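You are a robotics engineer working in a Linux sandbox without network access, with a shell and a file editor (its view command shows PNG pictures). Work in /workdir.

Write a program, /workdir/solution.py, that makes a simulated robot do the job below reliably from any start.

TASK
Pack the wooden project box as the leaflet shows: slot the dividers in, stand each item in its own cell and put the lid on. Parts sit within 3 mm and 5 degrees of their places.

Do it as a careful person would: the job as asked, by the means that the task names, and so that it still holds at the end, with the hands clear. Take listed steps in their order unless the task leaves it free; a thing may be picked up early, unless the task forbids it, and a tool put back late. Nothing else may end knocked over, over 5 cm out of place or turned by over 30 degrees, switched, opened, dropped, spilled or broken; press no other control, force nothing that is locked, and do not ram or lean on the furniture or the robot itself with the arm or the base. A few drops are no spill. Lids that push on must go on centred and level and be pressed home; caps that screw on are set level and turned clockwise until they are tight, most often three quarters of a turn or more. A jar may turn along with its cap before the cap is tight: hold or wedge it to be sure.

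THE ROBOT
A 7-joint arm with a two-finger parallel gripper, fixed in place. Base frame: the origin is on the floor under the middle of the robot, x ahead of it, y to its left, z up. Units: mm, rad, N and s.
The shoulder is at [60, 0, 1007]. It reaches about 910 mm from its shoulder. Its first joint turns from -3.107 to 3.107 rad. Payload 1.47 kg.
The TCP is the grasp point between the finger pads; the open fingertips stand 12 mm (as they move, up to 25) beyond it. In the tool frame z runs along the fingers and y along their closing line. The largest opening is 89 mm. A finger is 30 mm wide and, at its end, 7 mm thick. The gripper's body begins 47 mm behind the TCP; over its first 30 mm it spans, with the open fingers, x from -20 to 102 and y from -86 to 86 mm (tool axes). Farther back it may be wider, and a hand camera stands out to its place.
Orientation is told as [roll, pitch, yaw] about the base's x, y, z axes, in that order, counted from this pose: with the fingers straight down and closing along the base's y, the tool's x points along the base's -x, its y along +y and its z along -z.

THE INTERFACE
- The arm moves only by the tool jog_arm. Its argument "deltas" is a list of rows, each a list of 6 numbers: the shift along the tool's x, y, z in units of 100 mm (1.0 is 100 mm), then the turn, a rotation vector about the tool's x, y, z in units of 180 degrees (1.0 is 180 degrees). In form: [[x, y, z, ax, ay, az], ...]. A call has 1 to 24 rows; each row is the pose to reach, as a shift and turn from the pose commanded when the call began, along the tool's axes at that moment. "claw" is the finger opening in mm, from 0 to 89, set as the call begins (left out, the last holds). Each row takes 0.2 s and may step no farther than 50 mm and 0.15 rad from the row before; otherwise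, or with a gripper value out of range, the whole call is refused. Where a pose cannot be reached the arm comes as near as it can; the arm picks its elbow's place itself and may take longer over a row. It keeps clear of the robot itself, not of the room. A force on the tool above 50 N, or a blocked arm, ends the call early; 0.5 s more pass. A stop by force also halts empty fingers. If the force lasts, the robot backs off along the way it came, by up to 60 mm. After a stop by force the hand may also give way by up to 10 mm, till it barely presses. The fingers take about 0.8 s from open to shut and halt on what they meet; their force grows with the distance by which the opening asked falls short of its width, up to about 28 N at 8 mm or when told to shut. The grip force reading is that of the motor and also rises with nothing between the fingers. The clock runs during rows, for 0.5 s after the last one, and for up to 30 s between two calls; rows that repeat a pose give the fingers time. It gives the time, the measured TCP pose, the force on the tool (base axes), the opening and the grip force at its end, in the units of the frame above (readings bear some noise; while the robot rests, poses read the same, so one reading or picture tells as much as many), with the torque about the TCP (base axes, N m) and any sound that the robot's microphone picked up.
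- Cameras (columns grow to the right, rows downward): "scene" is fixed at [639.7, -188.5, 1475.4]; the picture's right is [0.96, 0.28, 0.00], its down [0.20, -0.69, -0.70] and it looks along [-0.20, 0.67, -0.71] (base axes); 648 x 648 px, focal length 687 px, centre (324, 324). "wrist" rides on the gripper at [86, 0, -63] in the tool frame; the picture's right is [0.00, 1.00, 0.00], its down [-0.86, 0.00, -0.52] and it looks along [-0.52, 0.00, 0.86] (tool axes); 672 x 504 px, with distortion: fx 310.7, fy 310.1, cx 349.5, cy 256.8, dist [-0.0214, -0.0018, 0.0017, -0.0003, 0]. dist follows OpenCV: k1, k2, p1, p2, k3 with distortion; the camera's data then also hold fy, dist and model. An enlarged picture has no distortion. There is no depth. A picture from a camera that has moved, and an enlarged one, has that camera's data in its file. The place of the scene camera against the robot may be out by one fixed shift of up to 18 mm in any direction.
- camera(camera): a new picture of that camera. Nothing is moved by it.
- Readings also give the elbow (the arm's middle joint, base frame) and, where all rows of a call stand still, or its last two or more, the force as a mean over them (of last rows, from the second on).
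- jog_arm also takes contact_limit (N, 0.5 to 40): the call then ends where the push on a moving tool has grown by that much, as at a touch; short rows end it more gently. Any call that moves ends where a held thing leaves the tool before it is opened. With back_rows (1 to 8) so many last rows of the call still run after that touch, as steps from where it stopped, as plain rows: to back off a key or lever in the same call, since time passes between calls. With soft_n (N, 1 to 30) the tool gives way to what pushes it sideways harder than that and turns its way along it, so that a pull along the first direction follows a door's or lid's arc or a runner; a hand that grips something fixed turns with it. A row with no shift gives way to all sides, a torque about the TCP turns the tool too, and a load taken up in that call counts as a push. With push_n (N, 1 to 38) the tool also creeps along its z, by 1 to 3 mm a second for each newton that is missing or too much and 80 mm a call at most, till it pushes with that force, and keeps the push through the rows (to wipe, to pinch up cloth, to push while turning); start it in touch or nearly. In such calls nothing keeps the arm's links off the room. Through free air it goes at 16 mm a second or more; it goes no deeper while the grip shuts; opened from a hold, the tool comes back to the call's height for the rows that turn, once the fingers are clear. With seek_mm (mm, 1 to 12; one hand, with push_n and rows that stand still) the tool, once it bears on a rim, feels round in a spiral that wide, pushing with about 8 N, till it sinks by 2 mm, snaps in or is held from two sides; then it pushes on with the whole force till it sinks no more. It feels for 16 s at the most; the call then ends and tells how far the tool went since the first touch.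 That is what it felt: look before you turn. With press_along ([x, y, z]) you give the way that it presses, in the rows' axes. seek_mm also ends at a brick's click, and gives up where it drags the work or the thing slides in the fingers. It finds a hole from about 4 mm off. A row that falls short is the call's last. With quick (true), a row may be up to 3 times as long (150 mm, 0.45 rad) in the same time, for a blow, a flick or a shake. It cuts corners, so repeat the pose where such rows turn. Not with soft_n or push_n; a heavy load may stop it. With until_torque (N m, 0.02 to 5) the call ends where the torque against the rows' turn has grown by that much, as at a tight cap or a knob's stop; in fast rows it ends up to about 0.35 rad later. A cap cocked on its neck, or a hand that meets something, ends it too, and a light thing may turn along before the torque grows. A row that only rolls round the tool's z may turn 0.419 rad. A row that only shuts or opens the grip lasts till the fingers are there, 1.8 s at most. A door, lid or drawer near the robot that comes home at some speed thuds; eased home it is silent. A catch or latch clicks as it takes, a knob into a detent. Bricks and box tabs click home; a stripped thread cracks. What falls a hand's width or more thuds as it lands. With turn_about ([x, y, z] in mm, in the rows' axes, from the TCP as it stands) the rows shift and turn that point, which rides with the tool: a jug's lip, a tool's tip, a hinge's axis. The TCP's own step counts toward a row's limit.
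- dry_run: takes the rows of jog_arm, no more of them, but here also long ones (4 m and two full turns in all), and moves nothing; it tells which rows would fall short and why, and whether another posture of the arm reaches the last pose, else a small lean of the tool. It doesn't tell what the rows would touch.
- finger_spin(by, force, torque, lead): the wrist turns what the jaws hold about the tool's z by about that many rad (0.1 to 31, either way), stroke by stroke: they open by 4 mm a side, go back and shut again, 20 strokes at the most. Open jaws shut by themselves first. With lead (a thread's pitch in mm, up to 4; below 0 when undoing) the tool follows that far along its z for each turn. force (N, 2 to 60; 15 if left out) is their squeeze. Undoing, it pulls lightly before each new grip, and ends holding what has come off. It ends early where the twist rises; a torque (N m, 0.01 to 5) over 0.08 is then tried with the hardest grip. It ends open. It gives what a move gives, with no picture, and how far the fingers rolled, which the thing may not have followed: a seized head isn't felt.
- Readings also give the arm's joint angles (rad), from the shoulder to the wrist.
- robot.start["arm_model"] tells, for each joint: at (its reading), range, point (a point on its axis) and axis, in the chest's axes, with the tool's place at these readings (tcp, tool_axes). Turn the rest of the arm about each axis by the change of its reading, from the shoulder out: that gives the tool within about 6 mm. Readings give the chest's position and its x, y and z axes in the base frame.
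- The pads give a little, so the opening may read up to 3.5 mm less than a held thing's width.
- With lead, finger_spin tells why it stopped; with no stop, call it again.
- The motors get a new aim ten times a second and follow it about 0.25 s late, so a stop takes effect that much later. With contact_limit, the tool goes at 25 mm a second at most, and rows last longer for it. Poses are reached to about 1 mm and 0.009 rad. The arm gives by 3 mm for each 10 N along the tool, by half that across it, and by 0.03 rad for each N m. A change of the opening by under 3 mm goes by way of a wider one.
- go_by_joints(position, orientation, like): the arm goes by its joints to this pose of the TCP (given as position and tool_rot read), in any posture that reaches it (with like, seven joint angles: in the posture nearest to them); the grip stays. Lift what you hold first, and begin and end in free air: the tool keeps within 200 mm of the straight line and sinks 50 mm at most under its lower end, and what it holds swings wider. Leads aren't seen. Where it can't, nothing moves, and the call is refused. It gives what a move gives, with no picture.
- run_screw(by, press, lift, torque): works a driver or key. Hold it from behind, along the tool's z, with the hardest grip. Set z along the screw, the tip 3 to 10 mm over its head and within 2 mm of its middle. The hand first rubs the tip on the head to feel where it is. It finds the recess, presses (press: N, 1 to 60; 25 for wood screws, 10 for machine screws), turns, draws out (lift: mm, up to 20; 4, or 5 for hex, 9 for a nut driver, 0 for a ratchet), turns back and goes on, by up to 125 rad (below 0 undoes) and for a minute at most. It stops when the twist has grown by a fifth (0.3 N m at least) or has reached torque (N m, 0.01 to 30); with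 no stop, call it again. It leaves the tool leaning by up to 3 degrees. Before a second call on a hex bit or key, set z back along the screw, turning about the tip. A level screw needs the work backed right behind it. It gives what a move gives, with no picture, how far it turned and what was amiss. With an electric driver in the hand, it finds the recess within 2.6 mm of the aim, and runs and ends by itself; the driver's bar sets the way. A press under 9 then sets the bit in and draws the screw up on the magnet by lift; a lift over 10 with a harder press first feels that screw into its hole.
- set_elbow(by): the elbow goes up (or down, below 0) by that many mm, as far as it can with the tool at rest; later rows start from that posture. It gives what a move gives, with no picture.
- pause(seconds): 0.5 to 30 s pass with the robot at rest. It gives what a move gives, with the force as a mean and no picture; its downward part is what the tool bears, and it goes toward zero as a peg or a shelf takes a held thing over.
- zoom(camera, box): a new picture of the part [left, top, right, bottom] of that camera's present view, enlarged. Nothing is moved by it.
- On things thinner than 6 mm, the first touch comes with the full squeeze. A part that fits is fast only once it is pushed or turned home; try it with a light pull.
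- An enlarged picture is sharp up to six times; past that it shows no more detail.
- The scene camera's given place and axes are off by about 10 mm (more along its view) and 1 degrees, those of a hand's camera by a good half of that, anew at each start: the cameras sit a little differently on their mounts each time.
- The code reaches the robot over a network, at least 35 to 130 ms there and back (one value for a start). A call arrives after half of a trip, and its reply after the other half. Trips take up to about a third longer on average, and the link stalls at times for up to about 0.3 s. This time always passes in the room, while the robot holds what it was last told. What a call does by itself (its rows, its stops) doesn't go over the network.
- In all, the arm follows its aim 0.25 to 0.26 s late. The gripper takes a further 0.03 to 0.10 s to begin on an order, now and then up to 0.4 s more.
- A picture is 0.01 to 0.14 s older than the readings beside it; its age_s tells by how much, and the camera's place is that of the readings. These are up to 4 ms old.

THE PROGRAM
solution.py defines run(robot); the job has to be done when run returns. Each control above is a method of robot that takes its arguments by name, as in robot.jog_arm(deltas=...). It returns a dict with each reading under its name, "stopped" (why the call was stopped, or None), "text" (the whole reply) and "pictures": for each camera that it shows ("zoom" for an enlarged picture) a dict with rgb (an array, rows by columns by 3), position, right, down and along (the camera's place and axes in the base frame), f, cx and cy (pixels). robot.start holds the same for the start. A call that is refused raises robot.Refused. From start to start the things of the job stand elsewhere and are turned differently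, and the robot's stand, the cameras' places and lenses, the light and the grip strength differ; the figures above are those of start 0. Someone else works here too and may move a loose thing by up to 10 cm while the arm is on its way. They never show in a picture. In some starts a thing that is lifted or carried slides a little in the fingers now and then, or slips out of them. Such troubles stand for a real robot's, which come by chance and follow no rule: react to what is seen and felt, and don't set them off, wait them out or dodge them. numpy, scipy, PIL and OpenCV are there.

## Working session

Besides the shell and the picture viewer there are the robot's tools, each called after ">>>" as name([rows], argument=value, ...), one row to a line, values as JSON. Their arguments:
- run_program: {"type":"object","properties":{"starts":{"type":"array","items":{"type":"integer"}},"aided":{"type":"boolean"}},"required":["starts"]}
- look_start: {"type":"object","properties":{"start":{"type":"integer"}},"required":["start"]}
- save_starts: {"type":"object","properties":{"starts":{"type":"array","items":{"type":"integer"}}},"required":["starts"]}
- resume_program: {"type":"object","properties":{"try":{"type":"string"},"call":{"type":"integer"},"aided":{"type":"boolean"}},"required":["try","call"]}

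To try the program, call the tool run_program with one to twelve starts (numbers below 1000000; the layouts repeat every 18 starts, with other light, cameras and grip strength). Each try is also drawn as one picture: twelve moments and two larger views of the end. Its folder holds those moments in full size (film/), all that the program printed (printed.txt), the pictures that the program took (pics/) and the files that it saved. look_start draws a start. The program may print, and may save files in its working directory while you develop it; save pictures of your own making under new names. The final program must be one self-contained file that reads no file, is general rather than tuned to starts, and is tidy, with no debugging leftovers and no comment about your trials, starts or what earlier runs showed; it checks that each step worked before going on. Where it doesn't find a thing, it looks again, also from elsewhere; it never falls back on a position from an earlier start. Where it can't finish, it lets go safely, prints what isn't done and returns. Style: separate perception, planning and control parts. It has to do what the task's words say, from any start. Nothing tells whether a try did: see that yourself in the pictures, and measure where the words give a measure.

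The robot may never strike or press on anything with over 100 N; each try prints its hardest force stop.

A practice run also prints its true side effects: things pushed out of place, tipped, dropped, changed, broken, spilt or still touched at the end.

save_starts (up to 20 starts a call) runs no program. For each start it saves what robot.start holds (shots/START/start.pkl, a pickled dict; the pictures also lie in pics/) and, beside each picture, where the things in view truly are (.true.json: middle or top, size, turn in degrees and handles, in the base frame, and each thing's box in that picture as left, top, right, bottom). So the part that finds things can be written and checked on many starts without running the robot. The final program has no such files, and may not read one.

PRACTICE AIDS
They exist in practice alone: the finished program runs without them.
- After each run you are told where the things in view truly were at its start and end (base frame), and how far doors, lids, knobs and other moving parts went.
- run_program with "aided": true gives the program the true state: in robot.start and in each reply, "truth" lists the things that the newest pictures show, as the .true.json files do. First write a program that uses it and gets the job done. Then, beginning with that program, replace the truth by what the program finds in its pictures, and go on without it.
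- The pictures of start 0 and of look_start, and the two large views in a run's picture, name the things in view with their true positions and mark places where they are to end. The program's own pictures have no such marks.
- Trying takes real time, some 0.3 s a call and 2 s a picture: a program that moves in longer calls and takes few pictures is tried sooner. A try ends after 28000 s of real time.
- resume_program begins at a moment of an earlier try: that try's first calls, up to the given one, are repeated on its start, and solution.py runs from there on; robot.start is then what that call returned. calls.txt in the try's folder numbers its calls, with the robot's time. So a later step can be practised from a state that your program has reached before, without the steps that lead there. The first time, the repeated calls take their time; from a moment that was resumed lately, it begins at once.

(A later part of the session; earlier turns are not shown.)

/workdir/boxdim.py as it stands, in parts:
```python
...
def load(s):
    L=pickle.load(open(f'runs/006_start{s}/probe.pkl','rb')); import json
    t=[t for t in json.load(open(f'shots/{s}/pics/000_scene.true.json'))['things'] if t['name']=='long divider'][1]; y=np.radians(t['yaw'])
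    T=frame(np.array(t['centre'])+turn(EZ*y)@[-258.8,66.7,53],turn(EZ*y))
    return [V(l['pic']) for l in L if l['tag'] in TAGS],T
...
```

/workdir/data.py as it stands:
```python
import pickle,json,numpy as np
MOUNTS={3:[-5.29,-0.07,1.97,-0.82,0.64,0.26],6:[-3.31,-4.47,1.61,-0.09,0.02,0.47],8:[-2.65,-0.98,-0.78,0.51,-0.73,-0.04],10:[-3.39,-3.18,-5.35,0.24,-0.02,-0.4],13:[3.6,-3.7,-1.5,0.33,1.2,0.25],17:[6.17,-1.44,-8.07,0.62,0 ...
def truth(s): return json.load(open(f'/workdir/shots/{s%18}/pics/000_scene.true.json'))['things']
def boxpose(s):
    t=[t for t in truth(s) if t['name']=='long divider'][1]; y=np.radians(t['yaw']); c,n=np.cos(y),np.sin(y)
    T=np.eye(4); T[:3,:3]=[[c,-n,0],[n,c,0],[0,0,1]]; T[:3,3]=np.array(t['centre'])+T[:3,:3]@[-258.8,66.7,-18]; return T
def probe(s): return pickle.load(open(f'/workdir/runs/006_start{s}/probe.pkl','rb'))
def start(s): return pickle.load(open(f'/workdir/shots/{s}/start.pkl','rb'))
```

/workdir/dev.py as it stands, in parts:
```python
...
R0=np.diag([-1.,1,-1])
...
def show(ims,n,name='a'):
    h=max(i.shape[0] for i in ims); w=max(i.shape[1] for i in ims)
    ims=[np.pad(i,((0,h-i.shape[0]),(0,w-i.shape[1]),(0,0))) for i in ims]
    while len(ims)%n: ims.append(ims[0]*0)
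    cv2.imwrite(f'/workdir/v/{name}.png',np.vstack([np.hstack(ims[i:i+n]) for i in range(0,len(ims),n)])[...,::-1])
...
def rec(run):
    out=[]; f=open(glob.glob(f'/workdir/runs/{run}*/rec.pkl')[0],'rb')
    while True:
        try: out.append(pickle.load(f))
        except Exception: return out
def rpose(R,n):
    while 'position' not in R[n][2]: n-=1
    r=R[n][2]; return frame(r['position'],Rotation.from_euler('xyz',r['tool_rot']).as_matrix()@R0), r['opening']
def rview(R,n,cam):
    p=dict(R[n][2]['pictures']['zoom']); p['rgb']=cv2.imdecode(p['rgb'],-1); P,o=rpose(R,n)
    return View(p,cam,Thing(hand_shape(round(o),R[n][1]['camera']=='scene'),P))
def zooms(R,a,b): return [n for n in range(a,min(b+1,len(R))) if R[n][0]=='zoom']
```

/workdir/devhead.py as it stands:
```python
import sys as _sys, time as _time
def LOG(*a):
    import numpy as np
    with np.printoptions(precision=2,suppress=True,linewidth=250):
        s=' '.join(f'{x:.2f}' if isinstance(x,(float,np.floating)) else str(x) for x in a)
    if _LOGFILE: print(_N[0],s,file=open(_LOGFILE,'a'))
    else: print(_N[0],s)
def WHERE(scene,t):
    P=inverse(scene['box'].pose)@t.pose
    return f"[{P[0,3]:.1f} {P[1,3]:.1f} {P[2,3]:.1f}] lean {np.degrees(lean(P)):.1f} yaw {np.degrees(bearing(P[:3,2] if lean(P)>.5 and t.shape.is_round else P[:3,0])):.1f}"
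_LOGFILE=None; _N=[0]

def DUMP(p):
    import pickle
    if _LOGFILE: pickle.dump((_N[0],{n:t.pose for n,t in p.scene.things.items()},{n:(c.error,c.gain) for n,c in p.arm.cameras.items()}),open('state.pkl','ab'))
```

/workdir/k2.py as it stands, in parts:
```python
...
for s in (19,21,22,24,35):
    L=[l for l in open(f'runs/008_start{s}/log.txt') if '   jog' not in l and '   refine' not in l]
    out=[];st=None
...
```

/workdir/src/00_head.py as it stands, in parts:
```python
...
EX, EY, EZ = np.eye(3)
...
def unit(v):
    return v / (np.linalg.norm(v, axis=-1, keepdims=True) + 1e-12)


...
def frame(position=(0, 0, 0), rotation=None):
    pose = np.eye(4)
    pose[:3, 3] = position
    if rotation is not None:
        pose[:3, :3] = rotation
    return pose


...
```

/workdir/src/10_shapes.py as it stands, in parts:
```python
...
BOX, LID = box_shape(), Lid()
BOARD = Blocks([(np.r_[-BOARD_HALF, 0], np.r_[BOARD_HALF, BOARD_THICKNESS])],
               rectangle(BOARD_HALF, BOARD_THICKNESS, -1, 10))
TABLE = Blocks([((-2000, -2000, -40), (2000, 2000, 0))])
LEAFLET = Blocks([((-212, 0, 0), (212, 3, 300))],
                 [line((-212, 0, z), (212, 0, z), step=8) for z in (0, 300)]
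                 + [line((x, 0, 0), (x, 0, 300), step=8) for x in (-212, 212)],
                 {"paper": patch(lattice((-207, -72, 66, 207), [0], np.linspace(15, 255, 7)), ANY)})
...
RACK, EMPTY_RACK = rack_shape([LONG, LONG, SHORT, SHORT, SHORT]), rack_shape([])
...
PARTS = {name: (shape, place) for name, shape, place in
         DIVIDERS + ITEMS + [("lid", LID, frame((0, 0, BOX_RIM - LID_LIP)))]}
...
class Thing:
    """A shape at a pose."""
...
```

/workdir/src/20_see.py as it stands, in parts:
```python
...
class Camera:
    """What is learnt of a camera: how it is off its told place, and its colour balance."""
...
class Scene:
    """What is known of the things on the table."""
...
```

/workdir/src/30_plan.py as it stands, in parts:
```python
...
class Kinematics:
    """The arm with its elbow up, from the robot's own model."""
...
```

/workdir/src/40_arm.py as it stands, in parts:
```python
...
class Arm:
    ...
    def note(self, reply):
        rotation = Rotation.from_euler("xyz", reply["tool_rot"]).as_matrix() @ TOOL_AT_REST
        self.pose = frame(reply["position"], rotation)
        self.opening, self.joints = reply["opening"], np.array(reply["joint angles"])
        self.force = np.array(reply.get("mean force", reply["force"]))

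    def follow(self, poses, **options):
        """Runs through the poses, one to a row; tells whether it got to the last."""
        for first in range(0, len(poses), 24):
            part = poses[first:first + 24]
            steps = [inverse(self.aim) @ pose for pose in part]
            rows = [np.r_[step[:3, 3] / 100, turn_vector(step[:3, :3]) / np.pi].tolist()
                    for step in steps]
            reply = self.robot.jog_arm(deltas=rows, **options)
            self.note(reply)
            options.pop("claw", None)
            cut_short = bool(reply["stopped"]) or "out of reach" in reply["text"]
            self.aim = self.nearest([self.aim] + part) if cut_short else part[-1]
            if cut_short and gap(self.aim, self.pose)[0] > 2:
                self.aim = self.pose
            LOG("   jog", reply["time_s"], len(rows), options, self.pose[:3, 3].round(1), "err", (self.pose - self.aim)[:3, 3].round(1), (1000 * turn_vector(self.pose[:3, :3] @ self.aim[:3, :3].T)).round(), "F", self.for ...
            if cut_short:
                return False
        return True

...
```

```bash
cd /workdir && cat >> dev.py <<'E'
def states(run):
    out=[]; f=open(glob.glob(f'/workdir/runs/{run}*/state.pkl')[0],'rb')
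    while True:
        try: out.append(pickle.load(f))
        except Exception: return out
def state(run,n):
    _,poses,cams=[s for s in states(run) if s[0]<=n][-1]
    W=Scene(); sh=dict(box=BOX,board=BOARD,table=TABLE,leaflet=LEAFLET,rack=EMPTY_RACK); sh.update({n:p[0] for n,p in PARTS.items()})
    W.things={n:Thing(sh[n],P) for n,P in poses.items()}; C={"wrist": Camera(5, 0.01), "scene": Camera(18, 0.02)}
    for k in C: C[k].error,C[k].gain=cams[k]
    return W,C
def lrec(run):
    out=[]; f=open(glob.glob(f'/workdir/runs/{run}*/rec.pkl')[0],'rb')
    while True:
        try: r=pickle.load(f); r[2].pop('pictures',0); out.append(r)
        except Exception: return out
E
cat > k.py <<'E'
from dev import *
for s in (19,20,21,22,24,35):
    R=lrec(f'008_start{s}'); K=Kinematics(R[0][2])
    def sw(r):
        e=np.array(r['elbow'])-K.shoulder; P=frame(r['position'],Rotation.from_euler('xyz',r['tool_rot']).as_matrix()@R0); w=P[:3,3]-P[:3,2]*280-K.shoulder
        return e@unit(np.cross(EZ,w)), e[2]
    for n,r in enumerate(R):
        if 'out of reach' in r[2].get('text',''): print(s,n,np.array(r[2]['joint angles']),np.array(sw(r[2])),r[2]['text'][r[2]['text'].index('out of reach')-30:][:150].replace('\n',' '))
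    A=np.array([[*sw(r[2]),*r[2]['joint angles']] for r in R[2:] if 'elbow' in r[2]])
    print(s,'pct',np.percentile(A,[1,50,99],axis=0).T.round(1).tolist())
print(K.limits.T)
E
python3 k.py
```

```text
19 86 [-2.58  0.45  2.63  2.87 -1.69  0.66  2.5 ] [-39.93 284.6 ] ] elbow: [2.4, -67.2, 1291.6] out of reach, approached as far as the arm can: row 1 chest position: [0.1, 0.2, 1007.0] chest axes: [[1.0, 0.0, 0.0], [
19 110 [-2.12  0.17  2.4   2.27  0.01  0.4   0.46] [-32.05 294.1 ]  elbow: [80.7, -28.0, 1301.1] out of reach, approached as far as the arm can: row 1 chest position: [0.1, 0.2, 1007.0] chest axes: [[1.0, 0.0, 0.0], [
19 118 [-1.79  0.22  2.08  2.25 -0.17  0.4   0.58] [-55.98 292.7 ]  elbow: [93.7, -49.7, 1299.7] out of reach, approached as far as the arm can: row 1 chest position: [0.1, 0.2, 1007.0] chest axes: [[1.0, 0.0, 0.0], [
19 142 [-0.47 -0.16  0.73  2.24  0.48  0.45  0.11] [ 31.57 294.9 ] ] elbow: [69.2, 34.6, 1301.9] out of reach, approached as far as the arm can: row 1 chest position: [0.1, 0.2, 1007.0] chest axes: [[1.0, 0.0, 0.0], [
19 316 [-2.04  0.23  2.16  2.42 -0.69  1.    1.3 ] [-58.69 292.4 ]  elbow: [80.1, -55.9, 1299.4] out of reach, approached as far as the arm can: row 1 chest position: [0.1, 0.2, 1007.0] chest axes: [[1.0, 0.0, 0.0], [
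19 448 [-2.14 -0.7   2.83  1.04 -0.21  1.05  0.87] [ 13.77 191.4 ] elbow: [196.4, 182.8, 1198.4] out of reach, approached as far as the arm can: row 1 chest position: [0.1, 0.2, 1007.0] chest axes: [[1.0, 0.0, 0.0], [
19 463 [-2.44 -0.87  2.61  1.02  0.41  1.34 -0.45] [ 48.03 153.4 ] elbow: [268.5, 145.1, 1160.4] out of reach, approached as far as the arm can: row 1 chest position: [0.1, 0.2, 1007.0] chest axes: [[1.0, 0.0, 0.0], [
19 478 [-2.36 -0.61  2.59  1.51  0.35  0.94 -0.02] [ 58.07 213.  ] elbow: [225.3, 124.3, 1220.0] out of reach, approached as far as the arm can: row 1 chest position: [0.1, 0.2, 1007.0] chest axes: [[1.0, 0.0, 0.0], [
19 498 [-2.5  -0.34  2.74  2.08  0.85  0.34 -0.28] [ 47.21 261.7 ]  elbow: [187.5, 68.0, 1268.7] out of reach, approached as far as the arm can: row 1 chest position: [0.1, 0.2, 1007.0] chest axes: [[1.0, 0.0, 0.0], [
19 508 [-2.51 -0.33  2.75  2.09  0.83  0.33 -0.26] [ 43.3 260.7]  elbow: [186.2, 64.8, 1267.7] out of reach, approached as far as the arm can: row 1 chest position: [0.1, 0.2, 1007.0] chest axes: [[1.0, 0.0, 0.0], [
19 518 [-2.53 -0.33  2.78  2.09  0.81  0.32 -0.25] [ 41.74 262.3 ]  elbow: [183.5, 62.9, 1269.3] out of reach, approached as far as the arm can: row 1 chest position: [0.1, 0.2, 1007.0] chest axes: [[1.0, 0.0, 0.0], [
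19 528 [-2.56 -0.33  2.8   2.09  0.8   0.32 -0.24] [ 41.45 260.6 ]  elbow: [185.7, 62.7, 1267.6] out of reach, approached as far as the arm can: row 1 chest position: [0.1, 0.2, 1007.0] chest axes: [[1.0, 0.0, 0.0], [
19 538 [-2.56 -0.33  2.8   2.08  0.8   0.33 -0.25] [ 43.2 258.8]  elbow: [190.1, 64.3, 1265.8] out of reach, approached as far as the arm can: row 1 chest position: [0.1, 0.2, 1007.0] chest axes: [[1.0, 0.0, 0.0], [
19 548 [-2.52 -0.33  2.77  2.09  0.81  0.34 -0.25] [ 46.24 261.1 ]  elbow: [188.5, 67.3, 1268.1] out of reach, approached as far as the arm can: row 1 chest position: [0.1, 0.2, 1007.0] chest axes: [[1.0, 0.0, 0.0], [
19 568 [-2.75 -0.46  2.6   1.94  1.33  0.9  -1.51] [ 75.44 242.7 ]  elbow: [226.2, 41.3, 1249.7] out of reach, approached as far as the arm can: row 1 chest position: [0.1, 0.2, 1007.0] chest axes: [[1.0, 0.0, 0.0], [
19 574 [-2.72 -0.42  2.62  1.99  1.33  0.79 -1.4 ] [ 70.23 249.5 ]  elbow: [218.0, 42.0, 1256.5] out of reach, approached as far as the arm can: row 1 chest position: [0.1, 0.2, 1007.0] chest axes: [[1.0, 0.0, 0.0], [
19 580 [-2.74 -0.38  2.7   2.02  1.29  0.67 -1.25] [ 59.49 255.6 ]  elbow: [210.1, 37.4, 1262.6] out of reach, approached as far as the arm can: row 1 chest position: [0.1, 0.2, 1007.0] chest axes: [[1.0, 0.0, 0.0], [
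19 586 [-2.78 -0.34  2.8   2.05  1.21  0.54 -1.06] [ 48.08 259.6 ]  elbow: [198.2, 33.8, 1266.6] out of reach, approached as far as the arm can: row 1 chest position: [0.1, 0.2, 1007.0] chest axes: [[1.0, 0.0, 0.0], [
19 592 [-2.83 -0.32  2.91  2.08  1.09  0.41 -0.81] [ 39.77 261.1 ]  elbow: [199.8, 32.7, 1268.1] out of reach, approached as far as the arm can: row 1 chest position: [0.1, 0.2, 1007.0] chest axes: [[1.0, 0.0, 0.0], [
19 598 [-2.75 -0.31  2.86  2.09  0.94  0.35 -0.5 ] [ 41.08 262.5 ]  elbow: [194.5, 41.8, 1269.5] out of reach, approached as far as the arm can: row 1 chest position: [0.1, 0.2, 1007.0] chest axes: [[1.0, 0.0, 0.0], [
19 618 [-2.49 -0.45  2.82  1.83  1.17  0.82 -1.29] [ 49.11 239.8 ]  elbow: [207.0, 89.5, 1246.8] out of reach, approached as far as the arm can: row 1 chest position: [0.1, 0.2, 1007.0] chest axes: [[1.0, 0.0, 0.0], [
19 638 [-2.9  -0.62  2.9   1.72  1.21  1.22 -2.21] [ 50.9 208.6]  elbow: [269.2, 40.9, 1215.6] out of reach, approached as far as the arm can: row 1 chest position: [0.1, 0.2, 1007.0] chest axes: [[1.0, 0.0, 0.0], [
19 656 [-2.38 -0.65  2.7   1.39  0.28  1.18 -1.28] [ 45.12 205.8 ] elbow: [229.3, 132.2, 1212.8] out of reach, approached as far as the arm can: row 1 chest position: [0.1, 0.2, 1007.0] chest axes: [[1.0, 0.0, 0.0], [
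19 671 [-2.48 -0.56  2.77  1.52  0.23  1.11 -1.34] [ 36.52 222.7 ] elbow: [229.0, 104.6, 1229.7] out of reach, approached as far as the arm can: row 1 chest position: [0.1, 0.2, 1007.0] chest axes: [[1.0, 0.0, 0.0], [
19 692 [-2.07 -0.27  2.61  2.09  1.06  0.52 -0.78] [ 51.84 269.9 ]  elbow: [139.8, 94.3, 1276.9] out of reach, approached as far as the arm can: row 1 chest position: [0.1, 0.2, 1007.0] chest axes: [[1.0, 0.0, 0.0], [
19 720 [-2.06 -0.28  2.6   2.08  1.08  0.52 -0.78] [ 51.54 270.6 ]  elbow: [141.3, 95.4, 1277.6] out of reach, approached as far as the arm can: row 1 chest position: [0.1, 0.2, 1007.0] chest axes: [[1.0, 0.0, 0.0], [
19 746 [-2.08 -0.27  2.62  2.09  1.07  0.51 -0.79] [ 51.43 269.8 ]  elbow: [140.9, 95.0, 1276.8] out of reach, approached as far as the arm can: row 1 chest position: [0.1, 0.2, 1007.0] chest axes: [[1.0, 0.0, 0.0], [
19 774 [-2.09 -0.27  2.63  2.09  1.07  0.52 -0.79] [ 48.7 270.1]  elbow: [140.4, 91.3, 1277.1] out of reach, approached as far as the arm can: row 1 chest position: [0.1, 0.2, 1007.0] chest axes: [[1.0, 0.0, 0.0], [
19 801 [-2.09 -0.27  2.64  2.09  1.07  0.5  -0.79] [ 49.25 272.5 ]  elbow: [142.6, 93.2, 1279.5] out of reach, approached as far as the arm can: row 1 chest position: [0.1, 0.2, 1007.0] chest axes: [[1.0, 0.0, 0.0], [
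19 829 [-2.04 -0.28  2.59  2.09  1.08  0.51 -0.78] [ 53.64 269.  ]  elbow: [139.1, 97.1, 1276.0] out of reach, approached as far as the arm can: row 1 chest position: [0.1, 0.2, 1007.0] chest axes: [[1.0, 0.0, 0.0], [
19 848 [-2.96 -0.75  2.57  1.57  1.17  1.58 -2.29] [ 80.51 187.3 ]  elbow: [293.8, 12.1, 1194.3] out of reach, approached as far as the arm can: row 1 chest position: [0.1, 0.2, 1007.0] chest axes: [[1.0, 0.0, 0.0], [
19 863 [-2.54 -0.47  2.67  1.69  0.24  1.04 -1.52] [ 43.83 241.3 ]  elbow: [216.2, 77.6, 1248.3] out of reach, approached as far as the arm can: row 1 chest position: [0.1, 0.2, 1007.0] chest axes: [[1.0, 0.0, 0.0], [
19 879 [-2.27 -0.47  2.67  1.64  0.24  1.08  0.33] [ 43.4 240.8] elbow: [193.0, 119.3, 1247.8] out of reach, approached as far as the arm can: row 1 chest position: [0.1, 0.2, 1007.0] chest axes: [[1.0, 0.0, 0.0], [
19 894 [-2.22 -0.41  2.54  1.74  0.26  1.07  0.23] [ 52.54 252.3 ] elbow: [178.2, 107.9, 1259.3] out of reach, approached as far as the arm can: row 1 chest position: [0.1, 0.2, 1007.0] chest axes: [[1.0, 0.0, 0.0], [
19 916 [-2.1  -0.38  2.87  2.03  1.17  0.43 -0.88] [ 47.19 254.3 ] elbow: [152.1, 126.5, 1261.3] out of reach, approached as far as the arm can: row 1 chest position: [0.1, 0.2, 1007.0] chest axes: [[1.0, 0.0, 0.0], [
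19 943 [-1.98 -0.39  2.72  2.03  1.22  0.47 -0.91] [ 58.89 253.2 ] elbow: [142.9, 134.2, 1260.2] out of reach, approached as far as the arm can: row 1 chest position: [0.1, 0.2, 1007.0] chest axes: [[1.0, 0.0, 0.0], [
19 969 [-2.21 -0.36  2.98  2.04  1.11  0.4  -0.85] [ 39.09 254.9 ] elbow: [157.4, 120.2, 1261.9] out of reach, approached as far as the arm can: row 1 chest position: [0.1, 0.2, 1007.0] chest axes: [[1.0, 0.0, 0.0], [
19 997 [-2.03 -0.38  2.78  2.03  1.19  0.46 -0.89] [ 52.5 253.4] elbow: [147.6, 128.6, 1260.4] out of reach, approached as far as the arm can: row 1 chest position: [0.1, 0.2, 1007.0] chest axes: [[1.0, 0.0, 0.0], [
19 1023 [-1.95 -0.4   2.69  2.02  1.22  0.49 -0.91] [ 63.78 250.  ] elbow: [141.5, 139.0, 1257.0] out of reach, approached as far as the arm can: row 1 chest position: [0.1, 0.2, 1007.0] chest axes: [[1.0, 0.0, 0.0], [
19 1053 [-2.19 -0.36  2.96  2.04  1.13  0.41 -0.88] [ 38.54 255.  ] elbow: [155.5, 117.8, 1262.0] out of reach, approached as far as the arm can: row 1 chest position: [0.1, 0.2, 1007.0] chest axes: [[1.0, 0.0, 0.0], [
19 1074 [-2.81 -0.51  2.48  1.79  0.94  0.6  -0.34] [ 82.83 233.1 ]  elbow: [241.7, 28.6, 1240.1] out of reach, approached as far as the arm can: row 1 chest position: [0.1, 0.2, 1007.0] chest axes: [[1.0, 0.0, 0.0], [
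19 1139 [-3.03 -0.55  2.56  1.72  1.24  0.85 -1.12] [ 83.83 225.9 ]  elbow: [255.1, -5.6, 1232.9] out of reach, approached as far as the arm can: row 1 chest position: [0.1, 0.2, 1007.0] chest axes: [[1.0, 0.0, 0.0], [
19 1245 [-2.92 -0.53  2.5   1.76  1.16  0.73 -0.81] [ 80.28 232.1 ] ] elbow: [248.1, 7.2, 1239.1] out of reach, approached as far as the arm can: row 1 chest position: [0.1, 0.2, 1007.0] chest axes: [[1.0, 0.0, 0.0], [
19 1351 [-2.88 -0.51  2.48  1.8   1.19  0.73 -0.87] [ 84.2 234.6]  elbow: [243.8, 12.5, 1241.6] out of reach, approached as far as the arm can: row 1 chest position: [0.1, 0.2, 1007.0] chest axes: [[1.0, 0.0, 0.0], [
19 1458 [-3.06 -0.46  2.68  1.81  1.11  0.68 -0.9 ] [ 61.77 239.6 ] elbow: [234.8, -12.4, 1246.6] out of reach, approached as far as the arm can: row 1 chest position: [0.1, 0.2, 1007.0] chest axes: [[1.0, 0.0, 0.0], [
19 1523 [-2.84 -0.55  2.39  1.78  1.24  0.8  -0.94] [ 96.41 231.1 ]  elbow: [246.6, 21.3, 1238.1] out of reach, approached as far as the arm can: row 1 chest position: [0.1, 0.2, 1007.0] chest axes: [[1.0, 0.0, 0.0], [
19 pct [[-67.8, 76.4, 170.2], [60.4, 193.9, 294.1], [-3.0, -2.1, 0.3], [-1.3, -0.7, 0.6], [0.1, 2.2, 2.8], [0.7, 1.6, 2.5], [-0.8, 0.6, 1.3], [0.2, 1.1, 1.5], [-1.8, -0.2, 1.5]]
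20 85 [-1.48 -0.12  1.99  2.27 -0.47  0.79  0.95] [ 21.75 289.7 ]  elbow: [103.4, 58.4, 1296.6] out of reach, approached as far as the arm can: row 1 chest position: [-0.1, 0.0, 1006.9] chest axes: [[1.0, 0.0, 0.0], 
20 109 [-1.34  0.23  2.17  2.53  0.37  0.19 -0.14] [-53.63 291.7 ] elbow: [112.2, -26.7, 1298.6] out of reach, approached as far as the arm can: row 1 chest position: [-0.1, 0.0, 1006.9] chest axes: [[1.0, 0.0, 0.0], 
20 243 [-0.17 -0.04  0.68  2.36 -0.6   0.82  1.07] [  2.17 295.5 ] ] elbow: [94.1, 27.2, 1302.4] out of reach, approached as far as the arm can: row 1 chest position: [-0.1, 0.0, 1006.9] chest axes: [[1.0, 0.0, 0.0], 
20 377 [-0.17 -0.14  0.66  2.46 -0.53  0.79  1.04] [ 27.27 298.7 ] ] elbow: [63.2, 35.8, 1305.6] out of reach, approached as far as the arm can: row 1 chest position: [-0.1, 0.0, 1006.9] chest axes: [[1.0, 0.0, 0.0], 
20 387 [ 0.05 -0.57  0.29  2.96 -0.74  0.32  1.98] [ 76.06 271.9 ] ] elbow: [-57.5, 8.9, 1278.8] out of reach, approached as far as the arm can: row 1 chest position: [-0.1, 0.0, 1006.9] chest axes: [[1.0, 0.0, 0.0], 
20 415 [ 0.57 -0.54 -0.25  2.9  -1.16  0.54  2.28] [-10.  280.3] elbow: [-19.9, -70.1, 1287.2] out of reach, approached as far as the arm can: row 1 chest position: [-0.1, 0.0, 1006.9] chest axes: [[1.0, 0.0, 0.0], 
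20 425 [ 0.7  -0.55 -0.38  2.89 -1.22  0.59  2.32] [-29.78 275.5 ] elbow: [-11.4, -87.9, 1282.4] out of reach, approached as far as the arm can: row 1 chest position: [-0.1, 0.0, 1006.9] chest axes: [[1.0, 0.0, 0.0], 
20 435 [ 0.65 -0.55 -0.33  2.9  -1.18  0.57  2.29] [-19.47 279.7 ] elbow: [-16.2, -78.4, 1286.6] out of reach, approached as far as the arm can: row 1 chest position: [-0.1, 0.0, 1006.9] chest axes: [[1.0, 0.0, 0.0], 
20 450 [ 1.39  0.52 -0.51  1.58  0.27  1.11 -0.67] [ 50.5 229.8] elbow: [119.4, 180.4, 1236.7] out of reach, approached as far as the arm can: row 1 chest position: [-0.1, 0.0, 1006.9] chest axes: [[1.0, 0.0, 0.0], 
20 505 [ 0.42  0.19  0.45  2.3   0.8   0.21 -0.5 ] [ -3.09 280.  ]  elbow: [142.3, 66.1, 1286.9] out of reach, approached as far as the arm can: row 1 chest position: [-0.1, 0.0, 1006.9] chest axes: [[1.0, 0.0, 0.0], 
20 515 [ 0.24  0.2   0.64  2.31  0.7   0.19 -0.41] [-19.34 277.4 ]  elbow: [150.3, 51.3, 1284.3] out of reach, approached as far as the arm can: row 1 chest position: [-0.1, 0.0, 1006.9] chest axes: [[1.0, 0.0, 0.0], 
20 535 [-0.04  0.26  0.91  2.34  0.43  0.13 -0.22] [-41.98 277.2 ]  elbow: [167.0, 38.5, 1284.1] out of reach, approached as far as the arm can: row 1 chest position: [-0.1, 0.0, 1006.9] chest axes: [[1.0, 0.0, 0.0], 
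20 545 [-0.05  0.45  0.71  2.07  0.85  0.68 -1.59] [-47.11 247.7 ]  elbow: [222.6, 26.5, 1254.6] out of reach, approached as far as the arm can: row 1 chest position: [-0.1, 0.0, 1006.9] chest axes: [[1.0, 0.0, 0.0], 
20 593 [0.68 0.41 0.44 2.04 0.   0.23 0.36] [-37.4 249.5] elbow: [173.2, 119.7, 1256.4] out of reach, approached as far as the arm can: row 1 chest position: [-0.1, 0.0, 1006.9] chest axes: [[1.0, 0.0, 0.0], 
20 619 [ 0.39  0.41  0.68  2.02  0.44  0.33 -0.44] [-45.59 251.5 ]  elbow: [189.0, 86.5, 1258.4] out of reach, approached as far as the arm can: row 1 chest position: [-0.1, 0.0, 1006.9] chest axes: [[1.0, 0.0, 0.0], 
20 645 [ 0.49  0.38  0.57  2.01  0.57  0.35 -0.54] [-32.13 256.1 ]  elbow: [178.2, 93.7, 1263.0] out of reach, approached as far as the arm can: row 1 chest position: [-0.1, 0.0, 1006.9] chest axes: [[1.0, 0.0, 0.0], 
20 673 [ 0.31  0.44  0.76  2.02  0.34  0.32 -0.38] [-54.56 250.4 ]  elbow: [198.9, 84.2, 1257.3] out of reach, approached as far as the arm can: row 1 chest position: [-0.1, 0.0, 1006.9] chest axes: [[1.0, 0.0, 0.0], 
20 701 [ 0.41  0.4   0.66  2.01  0.47  0.33 -0.48] [-39.56 250.  ]  elbow: [185.1, 90.5, 1256.9] out of reach, approached as far as the arm can: row 1 chest position: [-0.1, 0.0, 1006.9] chest axes: [[1.0, 0.0, 0.0], 
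20 728 [ 0.52  0.38  0.54  2.    0.59  0.36 -0.56] [-28.54 256.1 ]  elbow: [177.2, 97.1, 1263.0] out of reach, approached as far as the arm can: row 1 chest position: [-0.1, 0.0, 1006.9] chest axes: [[1.0, 0.0, 0.0], 
20 757 [ 0.74  0.56  0.55  1.9   0.45  0.27 -0.46] [-41.83 226.4 ] elbow: [182.9, 148.3, 1233.3] out of reach, approached as far as the arm can: row 1 chest position: [-0.1, 0.0, 1006.9] chest axes: [[1.0, 0.0, 0.0], 
20 814 [ 2.39  1.74 -2.26  1.8   1.66  1.74 -0.11] [190.16 -14.2 ] elbow: [-123.4, 230.0, 992.7] out of reach, approached as far as the arm can: row 6 (row 6: the arm would meet the robot's body; short by 10.0 mm and 
20 815 [ 2.48  1.62 -2.15  1.81  1.54  1.6  -0.11] [210.89  14.  ] lbow: [-144.6, 214.8, 1020.9] out of reach, approached as far as the arm can: row 1 chest position: [-0.1, 0.0, 1006.9] chest axes: [[1.0, 0.0, 0.0], 
20 823 [ 2.44  1.75 -2.09  1.94  1.55  2.11 -0.79] [227.52 -26.4 ] elbow: [-132.8, 224.2, 980.5] out of reach, approached as far as the arm can: row 10 (row 10: the arm would meet the robot's body; short by 27.0 mm an
< truncated lines 71-177 >
...1 -0.37  2.94  1.9   1.    0.58 -0.87] [ 36.8 256.5] elbow: [173.4, 108.7, 1263.5] out of reach, approached as far as the arm can: row 1 chest position: [0.1, 0.1, 1007.0] chest axes: [[1.0, 0.0, 0.0], [
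24 517 [-2.23 -0.44  2.94  1.91  0.98  0.44 -0.66] [ 40.35 243.6 ] elbow: [170.6, 127.8, 1250.6] out of reach, approached as far as the arm can: row 1 chest position: [0.1, 0.1, 1007.0] chest axes: [[1.0, 0.0, 0.0], [
24 540 [-2.02 -0.47  2.71  1.9   1.11  0.51 -0.74] [ 61.02 240.2 ] elbow: [160.0, 145.1, 1247.2] out of reach, approached as far as the arm can: row 1 chest position: [0.1, 0.1, 1007.0] chest axes: [[1.0, 0.0, 0.0], [
24 562 [-1.61 -0.19  2.55  2.31  1.31  0.8  -1.63] [ 44.37 277.6 ] ] elbow: [91.2, 93.8, 1284.6] out of reach, approached as far as the arm can: row 1 chest position: [0.1, 0.1, 1007.0] chest axes: [[1.0, 0.0, 0.0], [
24 577 [-2.23 -0.91  2.75  0.89  0.31  1.4   0.51] [ 26.55 140.2 ] elbow: [236.0, 191.3, 1147.2] out of reach, approached as far as the arm can: row 1 chest position: [0.1, 0.1, 1007.0] chest axes: [[1.0, 0.0, 0.0], [
24 599 [-2.39 -0.93  2.81  1.18  1.09  1.56 -2.12] [ 47.94 135.9 ] elbow: [262.3, 170.5, 1142.9] out of reach, approached as far as the arm can: row 1 chest position: [0.1, 0.1, 1007.0] chest axes: [[1.0, 0.0, 0.0], [
24 616 [-2.11 -0.67  3.05  1.3   0.06  1.18 -1.42] [ 10.51 198.7 ] elbow: [178.0, 189.1, 1205.7] out of reach, approached as far as the arm can: row 1 chest position: [0.1, 0.1, 1007.0] chest axes: [[1.0, 0.0, 0.0], [
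24 636 [-1.95 -1.06  2.81  0.98  1.36  1.37 -2.72] [ 44.58 100.  ] elbow: [182.7, 252.7, 1107.0] out of reach, approached as far as the arm can: row 1 chest position: [0.1, 0.1, 1007.0] chest axes: [[1.0, 0.0, 0.0], [
24 641 [-2.01 -1.13  2.89  0.79  1.23  1.4  -2.72] [33.81 77.3 ] elbow: [191.2, 253.7, 1084.3] out of reach, approached as far as the arm can: row 1 chest position: [0.1, 0.1, 1007.0] chest axes: [[1.0, 0.0, 0.0], [
24 646 [-1.98 -1.14  2.82  0.79  1.28  1.42 -2.73] [35.52 79.7 ] elbow: [189.3, 253.6, 1086.7] out of reach, approached as far as the arm can: row 1 chest position: [0.1, 0.1, 1007.0] chest axes: [[1.0, 0.0, 0.0], [
24 651 [-1.95 -1.16  2.72  0.78  1.37  1.47 -2.73] [41.19 74.5 ] elbow: [187.1, 259.5, 1081.5] out of reach, approached as far as the arm can: row 1 chest position: [0.1, 0.1, 1007.0] chest axes: [[1.0, 0.0, 0.0], [
24 656 [-2.   -1.12  2.89  0.82  1.23  1.4  -2.74] [30.28 81.4 ] elbow: [195.1, 252.8, 1088.4] out of reach, approached as far as the arm can: row 1 chest position: [0.1, 0.1, 1007.0] chest axes: [[1.0, 0.0, 0.0], [
24 661 [-1.91 -1.15  2.63  0.82  1.45  1.49 -2.76] [50.78 77.7 ] elbow: [178.5, 263.6, 1084.7] out of reach, approached as far as the arm can: row 1 chest position: [0.1, 0.1, 1007.0] chest axes: [[1.0, 0.0, 0.0], [
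24 666 [-2.   -1.12  2.86  0.81  1.25  1.41 -2.74] [33.35 81.9 ] elbow: [193.7, 254.1, 1088.9] out of reach, approached as far as the arm can: row 1 chest position: [0.1, 0.1, 1007.0] chest axes: [[1.0, 0.0, 0.0], [
24 688 [-2.05 -0.66  2.73  1.42  0.07  1.08  1.52] [ 40.11 206.8 ] elbow: [178.8, 182.2, 1213.8] out of reach, approached as far as the arm can: row 1 chest position: [0.1, 0.1, 1007.0] chest axes: [[1.0, 0.0, 0.0], [
24 703 [-2.15 -0.66  2.75  1.36  0.26  1.17  1.36] [ 41.72 200.9 ] elbow: [193.5, 172.2, 1207.9] out of reach, approached as far as the arm can: row 1 chest position: [0.1, 0.1, 1007.0] chest axes: [[1.0, 0.0, 0.0], [
24 719 [-1.79 -0.52  2.68  1.58  0.25  1.11  0.04] [ 45.47 229.9 ] elbow: [122.8, 175.5, 1236.9] out of reach, approached as far as the arm can: row 1 chest position: [0.1, 0.1, 1007.0] chest axes: [[1.0, 0.0, 0.0], [
24 746 [-1.73 -0.26  2.99  2.19  1.06  0.31 -0.7 ] [ 27.92 270.9 ]  elbow: [88.9, 120.4, 1277.9] out of reach, approached as far as the arm can: row 1 chest position: [0.1, 0.1, 1007.0] chest axes: [[1.0, 0.0, 0.0], [
24 773 [-1.74 -0.25  3.    2.2   1.08  0.31 -0.73] [ 29.92 272.7 ]  elbow: [86.5, 120.2, 1279.7] out of reach, approached as far as the arm can: row 1 chest position: [0.1, 0.1, 1007.0] chest axes: [[1.0, 0.0, 0.0], [
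24 800 [-1.71 -0.27  2.91  2.17  1.21  0.43 -1.03] [ 38.26 267.7 ]  elbow: [88.1, 123.6, 1274.7] out of reach, approached as far as the arm can: row 1 chest position: [0.1, 0.1, 1007.0] chest axes: [[1.0, 0.0, 0.0], [
24 828 [-1.61 -0.28  2.81  2.17  1.25  0.45 -1.04] [ 44.44 268.6 ]  elbow: [82.9, 127.8, 1275.6] out of reach, approached as far as the arm can: row 1 chest position: [0.1, 0.1, 1007.0] chest axes: [[1.0, 0.0, 0.0], [
24 855 [-1.55 -0.28  2.75  2.17  1.25  0.46 -1.04] [ 47.36 266.4 ]  elbow: [78.1, 125.9, 1273.4] out of reach, approached as far as the arm can: row 1 chest position: [0.1, 0.1, 1007.0] chest axes: [[1.0, 0.0, 0.0], [
24 882 [-1.6  -0.27  2.8   2.17  1.25  0.45 -1.04] [ 47.88 270.1 ]  elbow: [79.3, 129.2, 1277.1] out of reach, approached as far as the arm can: row 1 chest position: [0.1, 0.1, 1007.0] chest axes: [[1.0, 0.0, 0.0], [
24 909 [-1.74 -0.43  2.85  1.96  1.13  0.45 -0.81] [ 51.4 245. ] elbow: [102.1, 161.5, 1252.0] out of reach, approached as far as the arm can: row 1 chest position: [0.1, 0.1, 1007.0] chest axes: [[1.0, 0.0, 0.0], [
24 939 [-1.81 -0.42  2.92  1.96  1.08  0.43 -0.8 ] [ 43.25 248.3 ] elbow: [110.1, 157.7, 1255.3] out of reach, approached as far as the arm can: row 1 chest position: [0.1, 0.1, 1007.0] chest axes: [[1.0, 0.0, 0.0], [
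24 965 [-1.9  -0.42  3.02  1.96  1.03  0.41 -0.77] [ 33.22 249.  ] elbow: [121.8, 156.9, 1256.0] out of reach, approached as far as the arm can: row 1 chest position: [0.1, 0.1, 1007.0] chest axes: [[1.0, 0.0, 0.0], [
24 1013 [-1.68 -0.5   2.93  1.86  0.39  0.37  0.34] [ 29.77 232.4 ]  elbow: [91.7, 181.6, 1239.4] out of reach, approached as far as the arm can: row 1 chest position: [0.1, 0.1, 1007.0] chest axes: [[1.0, 0.0, 0.0], [
24 1021 [-1.93 -0.85  2.73  1.38  1.26  1.3  -1.84] [ 66.31 156.9 ] elbow: [169.3, 229.0, 1163.9] out of reach, approached as far as the arm can: row 1 chest position: [0.1, 0.1, 1007.0] chest axes: [[1.0, 0.0, 0.0], [
24 1029 [-1.92 -0.86  2.72  1.37  1.27  1.31 -1.84] [ 68.22 153.8 ] elbow: [168.3, 231.1, 1160.8] out of reach, approached as far as the arm can: row 1 chest position: [0.1, 0.1, 1007.0] chest axes: [[1.0, 0.0, 0.0], [
24 1053 [-1.85 -0.24  2.44  2.25  1.31  0.5  -1.08] [ 58.01 273.4 ]  elbow: [121.1, 92.9, 1280.4] out of reach, approached as far as the arm can: row 1 chest position: [0.1, 0.1, 1007.0] chest axes: [[1.0, 0.0, 0.0], [
24 1063 [-2.16 -0.45  2.92  1.71 -0.1   0.98  1.63] [ 16.42 241.1 ] elbow: [166.9, 136.5, 1248.1] out of reach, approached as far as the arm can: row 1 chest position: [0.1, 0.1, 1007.0] chest axes: [[1.0, 0.0, 0.0], [
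24 1073 [-1.96 -0.48  2.67  1.72  0.03  0.96  1.55] [ 40.14 237.8 ] elbow: [150.6, 154.2, 1244.8] out of reach, approached as far as the arm can: row 1 chest position: [0.1, 0.1, 1007.0] chest axes: [[1.0, 0.0, 0.0], [
24 1083 [-2.04 -0.46  2.77  1.72 -0.02  0.97  1.58] [ 30.09 241.6 ] elbow: [156.6, 144.5, 1248.6] out of reach, approached as far as the arm can: row 1 chest position: [0.1, 0.1, 1007.0] chest axes: [[1.0, 0.0, 0.0], [
24 1093 [-1.96 -0.48  2.67  1.72  0.04  0.96  1.53] [ 43.92 238.8 ] elbow: [147.3, 154.3, 1245.8] out of reach, approached as far as the arm can: row 1 chest position: [0.1, 0.1, 1007.0] chest axes: [[1.0, 0.0, 0.0], [
24 1107 [-2.41 -0.78  2.73  1.15  0.12  1.11  1.55] [ 34.59 175.4 ] elbow: [251.3, 142.7, 1182.4] out of reach, approached as far as the arm can: row 1 chest position: [0.1, 0.1, 1007.0] chest axes: [[1.0, 0.0, 0.0], [
24 1171 [-2.53 -0.53  2.75  1.69  1.03  0.66 -0.74] [ 59.34 229.4 ]  elbow: [227.0, 93.0, 1236.4] out of reach, approached as far as the arm can: row 1 chest position: [0.1, 0.1, 1007.0] chest axes: [[1.0, 0.0, 0.0], [
24 1235 [-2.48 -0.54  2.71  1.68  1.04  0.67 -0.73] [ 63.57 225.1 ]  elbow: [225.0, 98.5, 1232.1] out of reach, approached as far as the arm can: row 1 chest position: [0.1, 0.1, 1007.0] chest axes: [[1.0, 0.0, 0.0], [
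24 1300 [-2.53 -0.56  2.73  1.67  1.08  0.71 -0.86] [ 61.15 225.1 ]  elbow: [231.5, 92.0, 1232.1] out of reach, approached as far as the arm can: row 1 chest position: [0.1, 0.1, 1007.0] chest axes: [[1.0, 0.0, 0.0], [
24 1364 [-2.5  -0.53  2.73  1.7   1.03  0.65 -0.74] [ 60.68 228.8 ]  elbow: [225.8, 95.8, 1235.8] out of reach, approached as far as the arm can: row 1 chest position: [0.1, 0.1, 1007.0] chest axes: [[1.0, 0.0, 0.0], [
24 1428 [-2.53 -0.54  2.76  1.68  1.02  0.66 -0.74] [ 58.43 226.  ]  elbow: [227.9, 92.8, 1233.0] out of reach, approached as far as the arm can: row 1 chest position: [0.1, 0.1, 1007.0] chest axes: [[1.0, 0.0, 0.0], [
24 pct [[-54.0, 74.7, 148.7], [77.4, 202.0, 292.3], [-2.4, -1.7, 0.3], [-1.2, -0.7, 0.6], [0.7, 2.5, 2.9], [0.8, 1.6, 2.4], [-0.6, 0.5, 1.3], [0.2, 1.0, 1.5], [-2.7, -0.2, 1.6]]
35 86 [-2.59  0.88  3.04  2.91 -0.78  0.47  1.39] [ 28.35 227.2 ] bow: [-100.6, -103.5, 1234.1] out of reach, approached as far as the arm can: row 1 chest position: [-0.1, 0.0, 1006.9] chest axes: [[1.0, 0.0, 0.0], 
35 110 [-1.63  0.04  2.2   2.33 -0.49  0.74  0.73] [-11.69 293.1 ]  elbow: [102.8, 17.8, 1300.0] out of reach, approached as far as the arm can: row 1 chest position: [-0.1, 0.0, 1006.9] chest axes: [[1.0, 0.0, 0.0], 
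35 132 [-1.66 -0.05  2.49  2.31  0.87  0.33 -0.5 ] [ 16.44 291.5 ] ] elbow: [94.6, 50.0, 1298.4] out of reach, approached as far as the arm can: row 1 chest position: [-0.1, 0.0, 1006.9] chest axes: [[1.0, 0.0, 0.0], 
35 140 [-1.64 -0.05  2.48  2.3   0.87  0.34 -0.5 ] [ 22.05 286.5 ] ] elbow: [93.1, 55.9, 1293.4] out of reach, approached as far as the arm can: row 1 chest position: [-0.1, 0.0, 1006.9] chest axes: [[1.0, 0.0, 0.0], 
35 168 [-1.58 -0.06  2.41  2.3   0.88  0.34 -0.51] [ 21.21 289.6 ] ] elbow: [94.7, 56.3, 1296.5] out of reach, approached as far as the arm can: row 1 chest position: [-0.1, 0.0, 1006.9] chest axes: [[1.0, 0.0, 0.0], 
35 194 [-1.88  0.17  2.42  2.44 -0.57  0.75  0.72] [-31.76 296.5 ]  elbow: [88.2, -18.9, 1303.4] out of reach, approached as far as the arm can: row 1 chest position: [-0.1, 0.0, 1006.9] chest axes: [[1.0, 0.0, 0.0], 
35 278 [ 0.08 -0.44  0.51  2.82 -0.69  0.42  2.18] [ 77.82 283.2 ]  elbow: [-25.8, 21.1, 1290.1] out of reach, approached as far as the arm can: row 1 chest position: [-0.1, 0.0, 1006.9] chest axes: [[1.0, 0.0, 0.0], 
35 542 [ 0.82 -0.38 -0.26  2.78 -1.14  0.6   2.42] [-14.61 291.9 ]  elbow: [29.0, -54.1, 1298.8] out of reach, approached as far as the arm can: row 1 chest position: [-0.1, 0.0, 1006.9] chest axes: [[1.0, 0.0, 0.0], 
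35 610 [ 1.03 -0.4  -0.47  2.75 -1.18  0.67  2.43] [-42.52 288.9 ]  elbow: [44.8, -75.2, 1295.8] out of reach, approached as far as the arm can: row 1 chest position: [-0.1, 0.0, 1006.9] chest axes: [[1.0, 0.0, 0.0], 
35 638 [ 1.3  -0.28 -0.63  2.75  0.93  0.16 -0.75] [-50.54 291.9 ]  elbow: [76.6, -47.8, 1298.8] out of reach, approached as far as the arm can: row 1 chest position: [-0.1, 0.0, 1006.9] chest axes: [[1.0, 0.0, 0.0], 
35 665 [ 1.24 -0.27 -0.59  2.75  1.01  0.18 -0.84] [-49.33 292.2 ]  elbow: [76.4, -46.5, 1299.1] out of reach, approached as far as the arm can: row 1 chest position: [-0.1, 0.0, 1006.9] chest axes: [[1.0, 0.0, 0.0], 
35 692 [ 1.13 -0.25 -0.46  2.74  1.06  0.2  -0.85] [-35.  297.5]  elbow: [68.5, -34.3, 1304.4] out of reach, approached as far as the arm can: row 1 chest position: [-0.1, 0.0, 1006.9] chest axes: [[1.0, 0.0, 0.0], 
35 719 [ 1.17 -0.27 -0.54  2.75  1.01  0.2  -0.85] [-43.94 295.5 ]  elbow: [72.5, -42.2, 1302.4] out of reach, approached as far as the arm can: row 1 chest position: [-0.1, 0.0, 1006.9] chest axes: [[1.0, 0.0, 0.0], 
35 746 [ 1.29 -0.3  -0.69  2.76  0.94  0.17 -0.83] [-57.71 292.2 ]  elbow: [79.2, -54.4, 1299.1] out of reach, approached as far as the arm can: row 1 chest position: [-0.1, 0.0, 1006.9] chest axes: [[1.0, 0.0, 0.0], 
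35 772 [ 1.33 -0.32 -0.73  2.77  0.9   0.15 -0.8 ] [-66.48 290.8 ]  elbow: [82.0, -62.7, 1297.7] out of reach, approached as far as the arm can: row 1 chest position: [-0.1, 0.0, 1006.9] chest axes: [[1.0, 0.0, 0.0], 
35 791 [0.45 0.35 0.48 2.12 0.28 0.21 0.  ] [-27.92 257.5 ]  elbow: [179.3, 87.9, 1264.4] out of reach, approached as far as the arm can: row 1 chest position: [-0.1, 0.0, 1006.9] chest axes: [[1.0, 0.0, 0.0], 
35 815 [0.41 0.36 0.5  2.12 0.28 0.2  0.  ] [-30.27 259.8 ]  elbow: [182.0, 81.9, 1266.7] out of reach, approached as far as the arm can: row 1 chest position: [-0.1, 0.0, 1006.9] chest axes: [[1.0, 0.0, 0.0], 
35 871 [ 2.1  -0.23 -0.75  2.69  1.01  0.17 -0.84] [-43.  296.7]  elbow: [104.9, -6.9, 1303.6] out of reach, approached as far as the arm can: row 1 chest position: [-0.1, 0.0, 1006.9] chest axes: [[1.0, 0.0, 0.0], 
35 897 [ 2.19 -0.28 -0.9   2.71  0.92  0.14 -0.82] [-58.68 293.2 ] elbow: [119.2, -15.3, 1300.1] out of reach, approached as far as the arm can: row 1 chest position: [-0.1, 0.0, 1006.9] chest axes: [[1.0, 0.0, 0.0], 
35 923 [ 1.4  -0.16 -0.14  2.66  1.25  0.32 -1.08] [ -3.93 300.  ] 4] elbow: [67.8, 4.9, 1306.9] out of reach, approached as far as the arm can: row 1 chest position: [-0.1, 0.0, 1006.9] chest axes: [[1.0, 0.0, 0.0], 
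35 949 [ 1.83 -0.2  -0.52  2.68  1.13  0.24 -0.97] [-26.87 296.8 ] ] elbow: [87.4, -6.4, 1303.7] out of reach, approached as far as the arm can: row 1 chest position: [-0.1, 0.0, 1006.9] chest axes: [[1.0, 0.0, 0.0], 
35 1003 [ 1.    0.47  0.6   1.44 -0.75  0.98  1.04] [-55.52 240.7 ] elbow: [125.3, 162.7, 1247.6] out of reach, approached as far as the arm can: row 1 chest position: [-0.1, 0.0, 1006.9] chest axes: [[1.0, 0.0, 0.0], 
35 1018 [ 0.75  0.56  0.41  1.53 -0.24  1.1  -1.15] [-41.21 221.4 ] elbow: [189.6, 148.4, 1228.3] out of reach, approached as far as the arm can: row 1 chest position: [-0.1, 0.0, 1006.9] chest axes: [[1.0, 0.0, 0.0], 
35 1034 [ 0.57  0.47  0.42  1.69 -0.03  0.97 -1.22] [-36.49 239.  ] elbow: [194.0, 110.1, 1245.9] out of reach, approached as far as the arm can: row 1 chest position: [-0.1, 0.0, 1006.9] chest axes: [[1.0, 0.0, 0.0], 
35 1067 [ 0.17  0.81  0.29  1.39  0.62  1.39 -2.18] [-22.1 164.9]  elbow: [301.5, 58.8, 1171.8] out of reach, approached as far as the arm can: row 1 chest position: [-0.1, -0.1, 1006.9] chest axes: [[1.0, 0.0, 0.0],
35 1191 [ 0.77  0.71  0.4   1.62  0.69  1.14 -1.98] [-32.4 189.7] elbow: [208.9, 176.1, 1196.6] out of reach, approached as far as the arm can: row 1 chest position: [-0.1, 0.0, 1006.9] chest axes: [[1.0, 0.0, 0.0], 
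35 pct [[-142.1, 0.4, 90.8], [81.0, 234.0, 296.7], [-2.0, 0.8, 1.8], [-0.7, 0.4, 1.1], [-1.2, 0.1, 2.6], [0.7, 1.7, 2.8], [-1.2, 0.0, 0.9], [0.1, 0.9, 1.5], [-1.5, -0.0, 1.8]]
[[-3.05 -2.02 -3.05 -0.05 -3.05 -1.66 -3.05]
 [ 3.05  2.06  3.05  3.16  3.05  3.11  3.05]]
```

```bash
cd /workdir && python3 -c "import cv2;print(cv2.__version__, hasattr(cv2,'createLineSegmentDetector'))"; grep "confirm beeswax" runs/008_start35/log.txt | head -5; grep "confirm rivet" runs/008_start2[14]/log.txt | cut -c1-120 | head -8; python3 - <<'E'
from data import *
for s in range(18):
    for t in truth(s):
        if t.get('tilt'): print(s,{k:v for k,v in t.items() if k in('name','tilt','yaw','size','up')})
E
```

```text
4.12.0 True
1170 confirm beeswax stick 2 0.87 [-463.3 -140.4 7.0] lean 90.0 yaw 0.7
1172 confirm beeswax stick 1 0.81 [-462.8 -140.4 7.0] lean 90.0 yaw 0.6
1186 confirm beeswax stick 1 0.74 [-302.0 -127.8 0.0] lean 0.0 yaw 25.0
1190 confirm beeswax stick 2 0.81 [-302.8 -128.3 0.0] lean 0.0 yaw 25.0
1193 confirm beeswax stick 1 0.71 [-302.8 -128.6 0.0] lean 0.0 yaw 25.0
runs/008_start21/log.txt:1014 confirm rivet tin 1 0.77 [-381.3 -204.8 0.0] lean 0.0 yaw 45.0
runs/008_start21/log.txt:1030 confirm rivet tin 1 0.82 [23.1 -52.0 5.0] lean 0.0 yaw 9.7
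runs/008_start21/log.txt:1034 confirm rivet tin 2 0.82 [22.0 -51.7 5.0] lean 0.0 yaw 9.7
runs/008_start21/log.txt:1037 confirm rivet tin 1 0.81 [22.8 -51.9 5.0] lean 0.0 yaw 9.7
runs/008_start21/log.txt:1044 confirm rivet tin 2 0.81 [21.1 -52.4 5.0] lean 0.0 yaw 9.7
runs/008_start21/log.txt:1047 confirm rivet tin 1 0.82 [21.9 -52.4 5.0] lean 0.0 yaw 9.7
runs/008_start21/log.txt:1054 confirm rivet tin 2 0.83 [20.0 -52.4 5.0] lean 0.0 yaw 9.7
runs/008_start21/log.txt:1057 confirm rivet tin 1 0.83 [21.0 -52.9 5.0] lean 0.0 yaw 9.7
3 {'name': 'small dye bottle', 'size': [33.0, 33.0, 59.0], 'yaw': -134.0, 'tilt': 92}
6 {'name': 'waxed thread spool', 'size': [36.0, 36.0, 56.0], 'yaw': 43.0, 'tilt': 91}
10 {'name': 'small dye bottle', 'size': [33.0, 33.0, 59.0], 'yaw': 178.0, 'tilt': 92}
17 {'name': 'beeswax stick', 'size': [32.0, 32.0, 55.0], 'yaw': 46.0, 'tilt': 90}
```

```bash
cd /workdir && grep "confirm rivet" runs/008_start24/log.txt | cut -c1-120 | head -4; cat >> dev.py <<'E'
def prec(run,ns):
    out=[]; f=open(glob.glob(f'/workdir/runs/{run}*/rec.pkl')[0],'rb')
    while len(out)<=max(ns):
        try: r=pickle.load(f)
        except Exception: break
        if len(out) not in ns: r[2].pop('pictures',0)
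        out.append(r)
    return out
def vws(run,a,b,cam=None):
    W,C=state(run,max(a,30)); R=prec(run,range(a,b+1))
    V=[]
    for n in zooms(R,a,b):
        if cam in (None,R[n][1]['camera']): V.append(rview(R,n,C[R[n][1]['camera']])); V[-1].n=n
    return V
E
cat > k.py <<'E'
from dev import *
ims=[]
for v in vws('008_start35',1167,1190,'wrist'):
    if v.n in (1168,1170,1188,1190): ims.append(cv2.resize(v.rgb,(448,336)))
import re
n=[int(l.split()[0]) for l in open('runs/008_start24/log.txt') if 'confirm rivet tin 2' in l][0]
for v in vws('008_start24',n-2,n,'wrist'): ims.append(cv2.resize(v.rgb,(448,336)))
show(ims,3)
E
python3 k.py
```

```text
884 confirm rivet tin 1 0.76 [-234.5 -23.8 0.0] lean 0.0 yaw 45.0
908 confirm rivet tin 2 0.78 [-235.3 -24.6 0.0] lean 0.0 yaw 45.1
911 confirm rivet tin 1 0.73 [-234.7 -24.5 0.0] lean 0.0 yaw 45.1
938 confirm rivet tin 2 0.76 [-235.8 -24.5 0.0] lean 0.0 yaw 45.0
```

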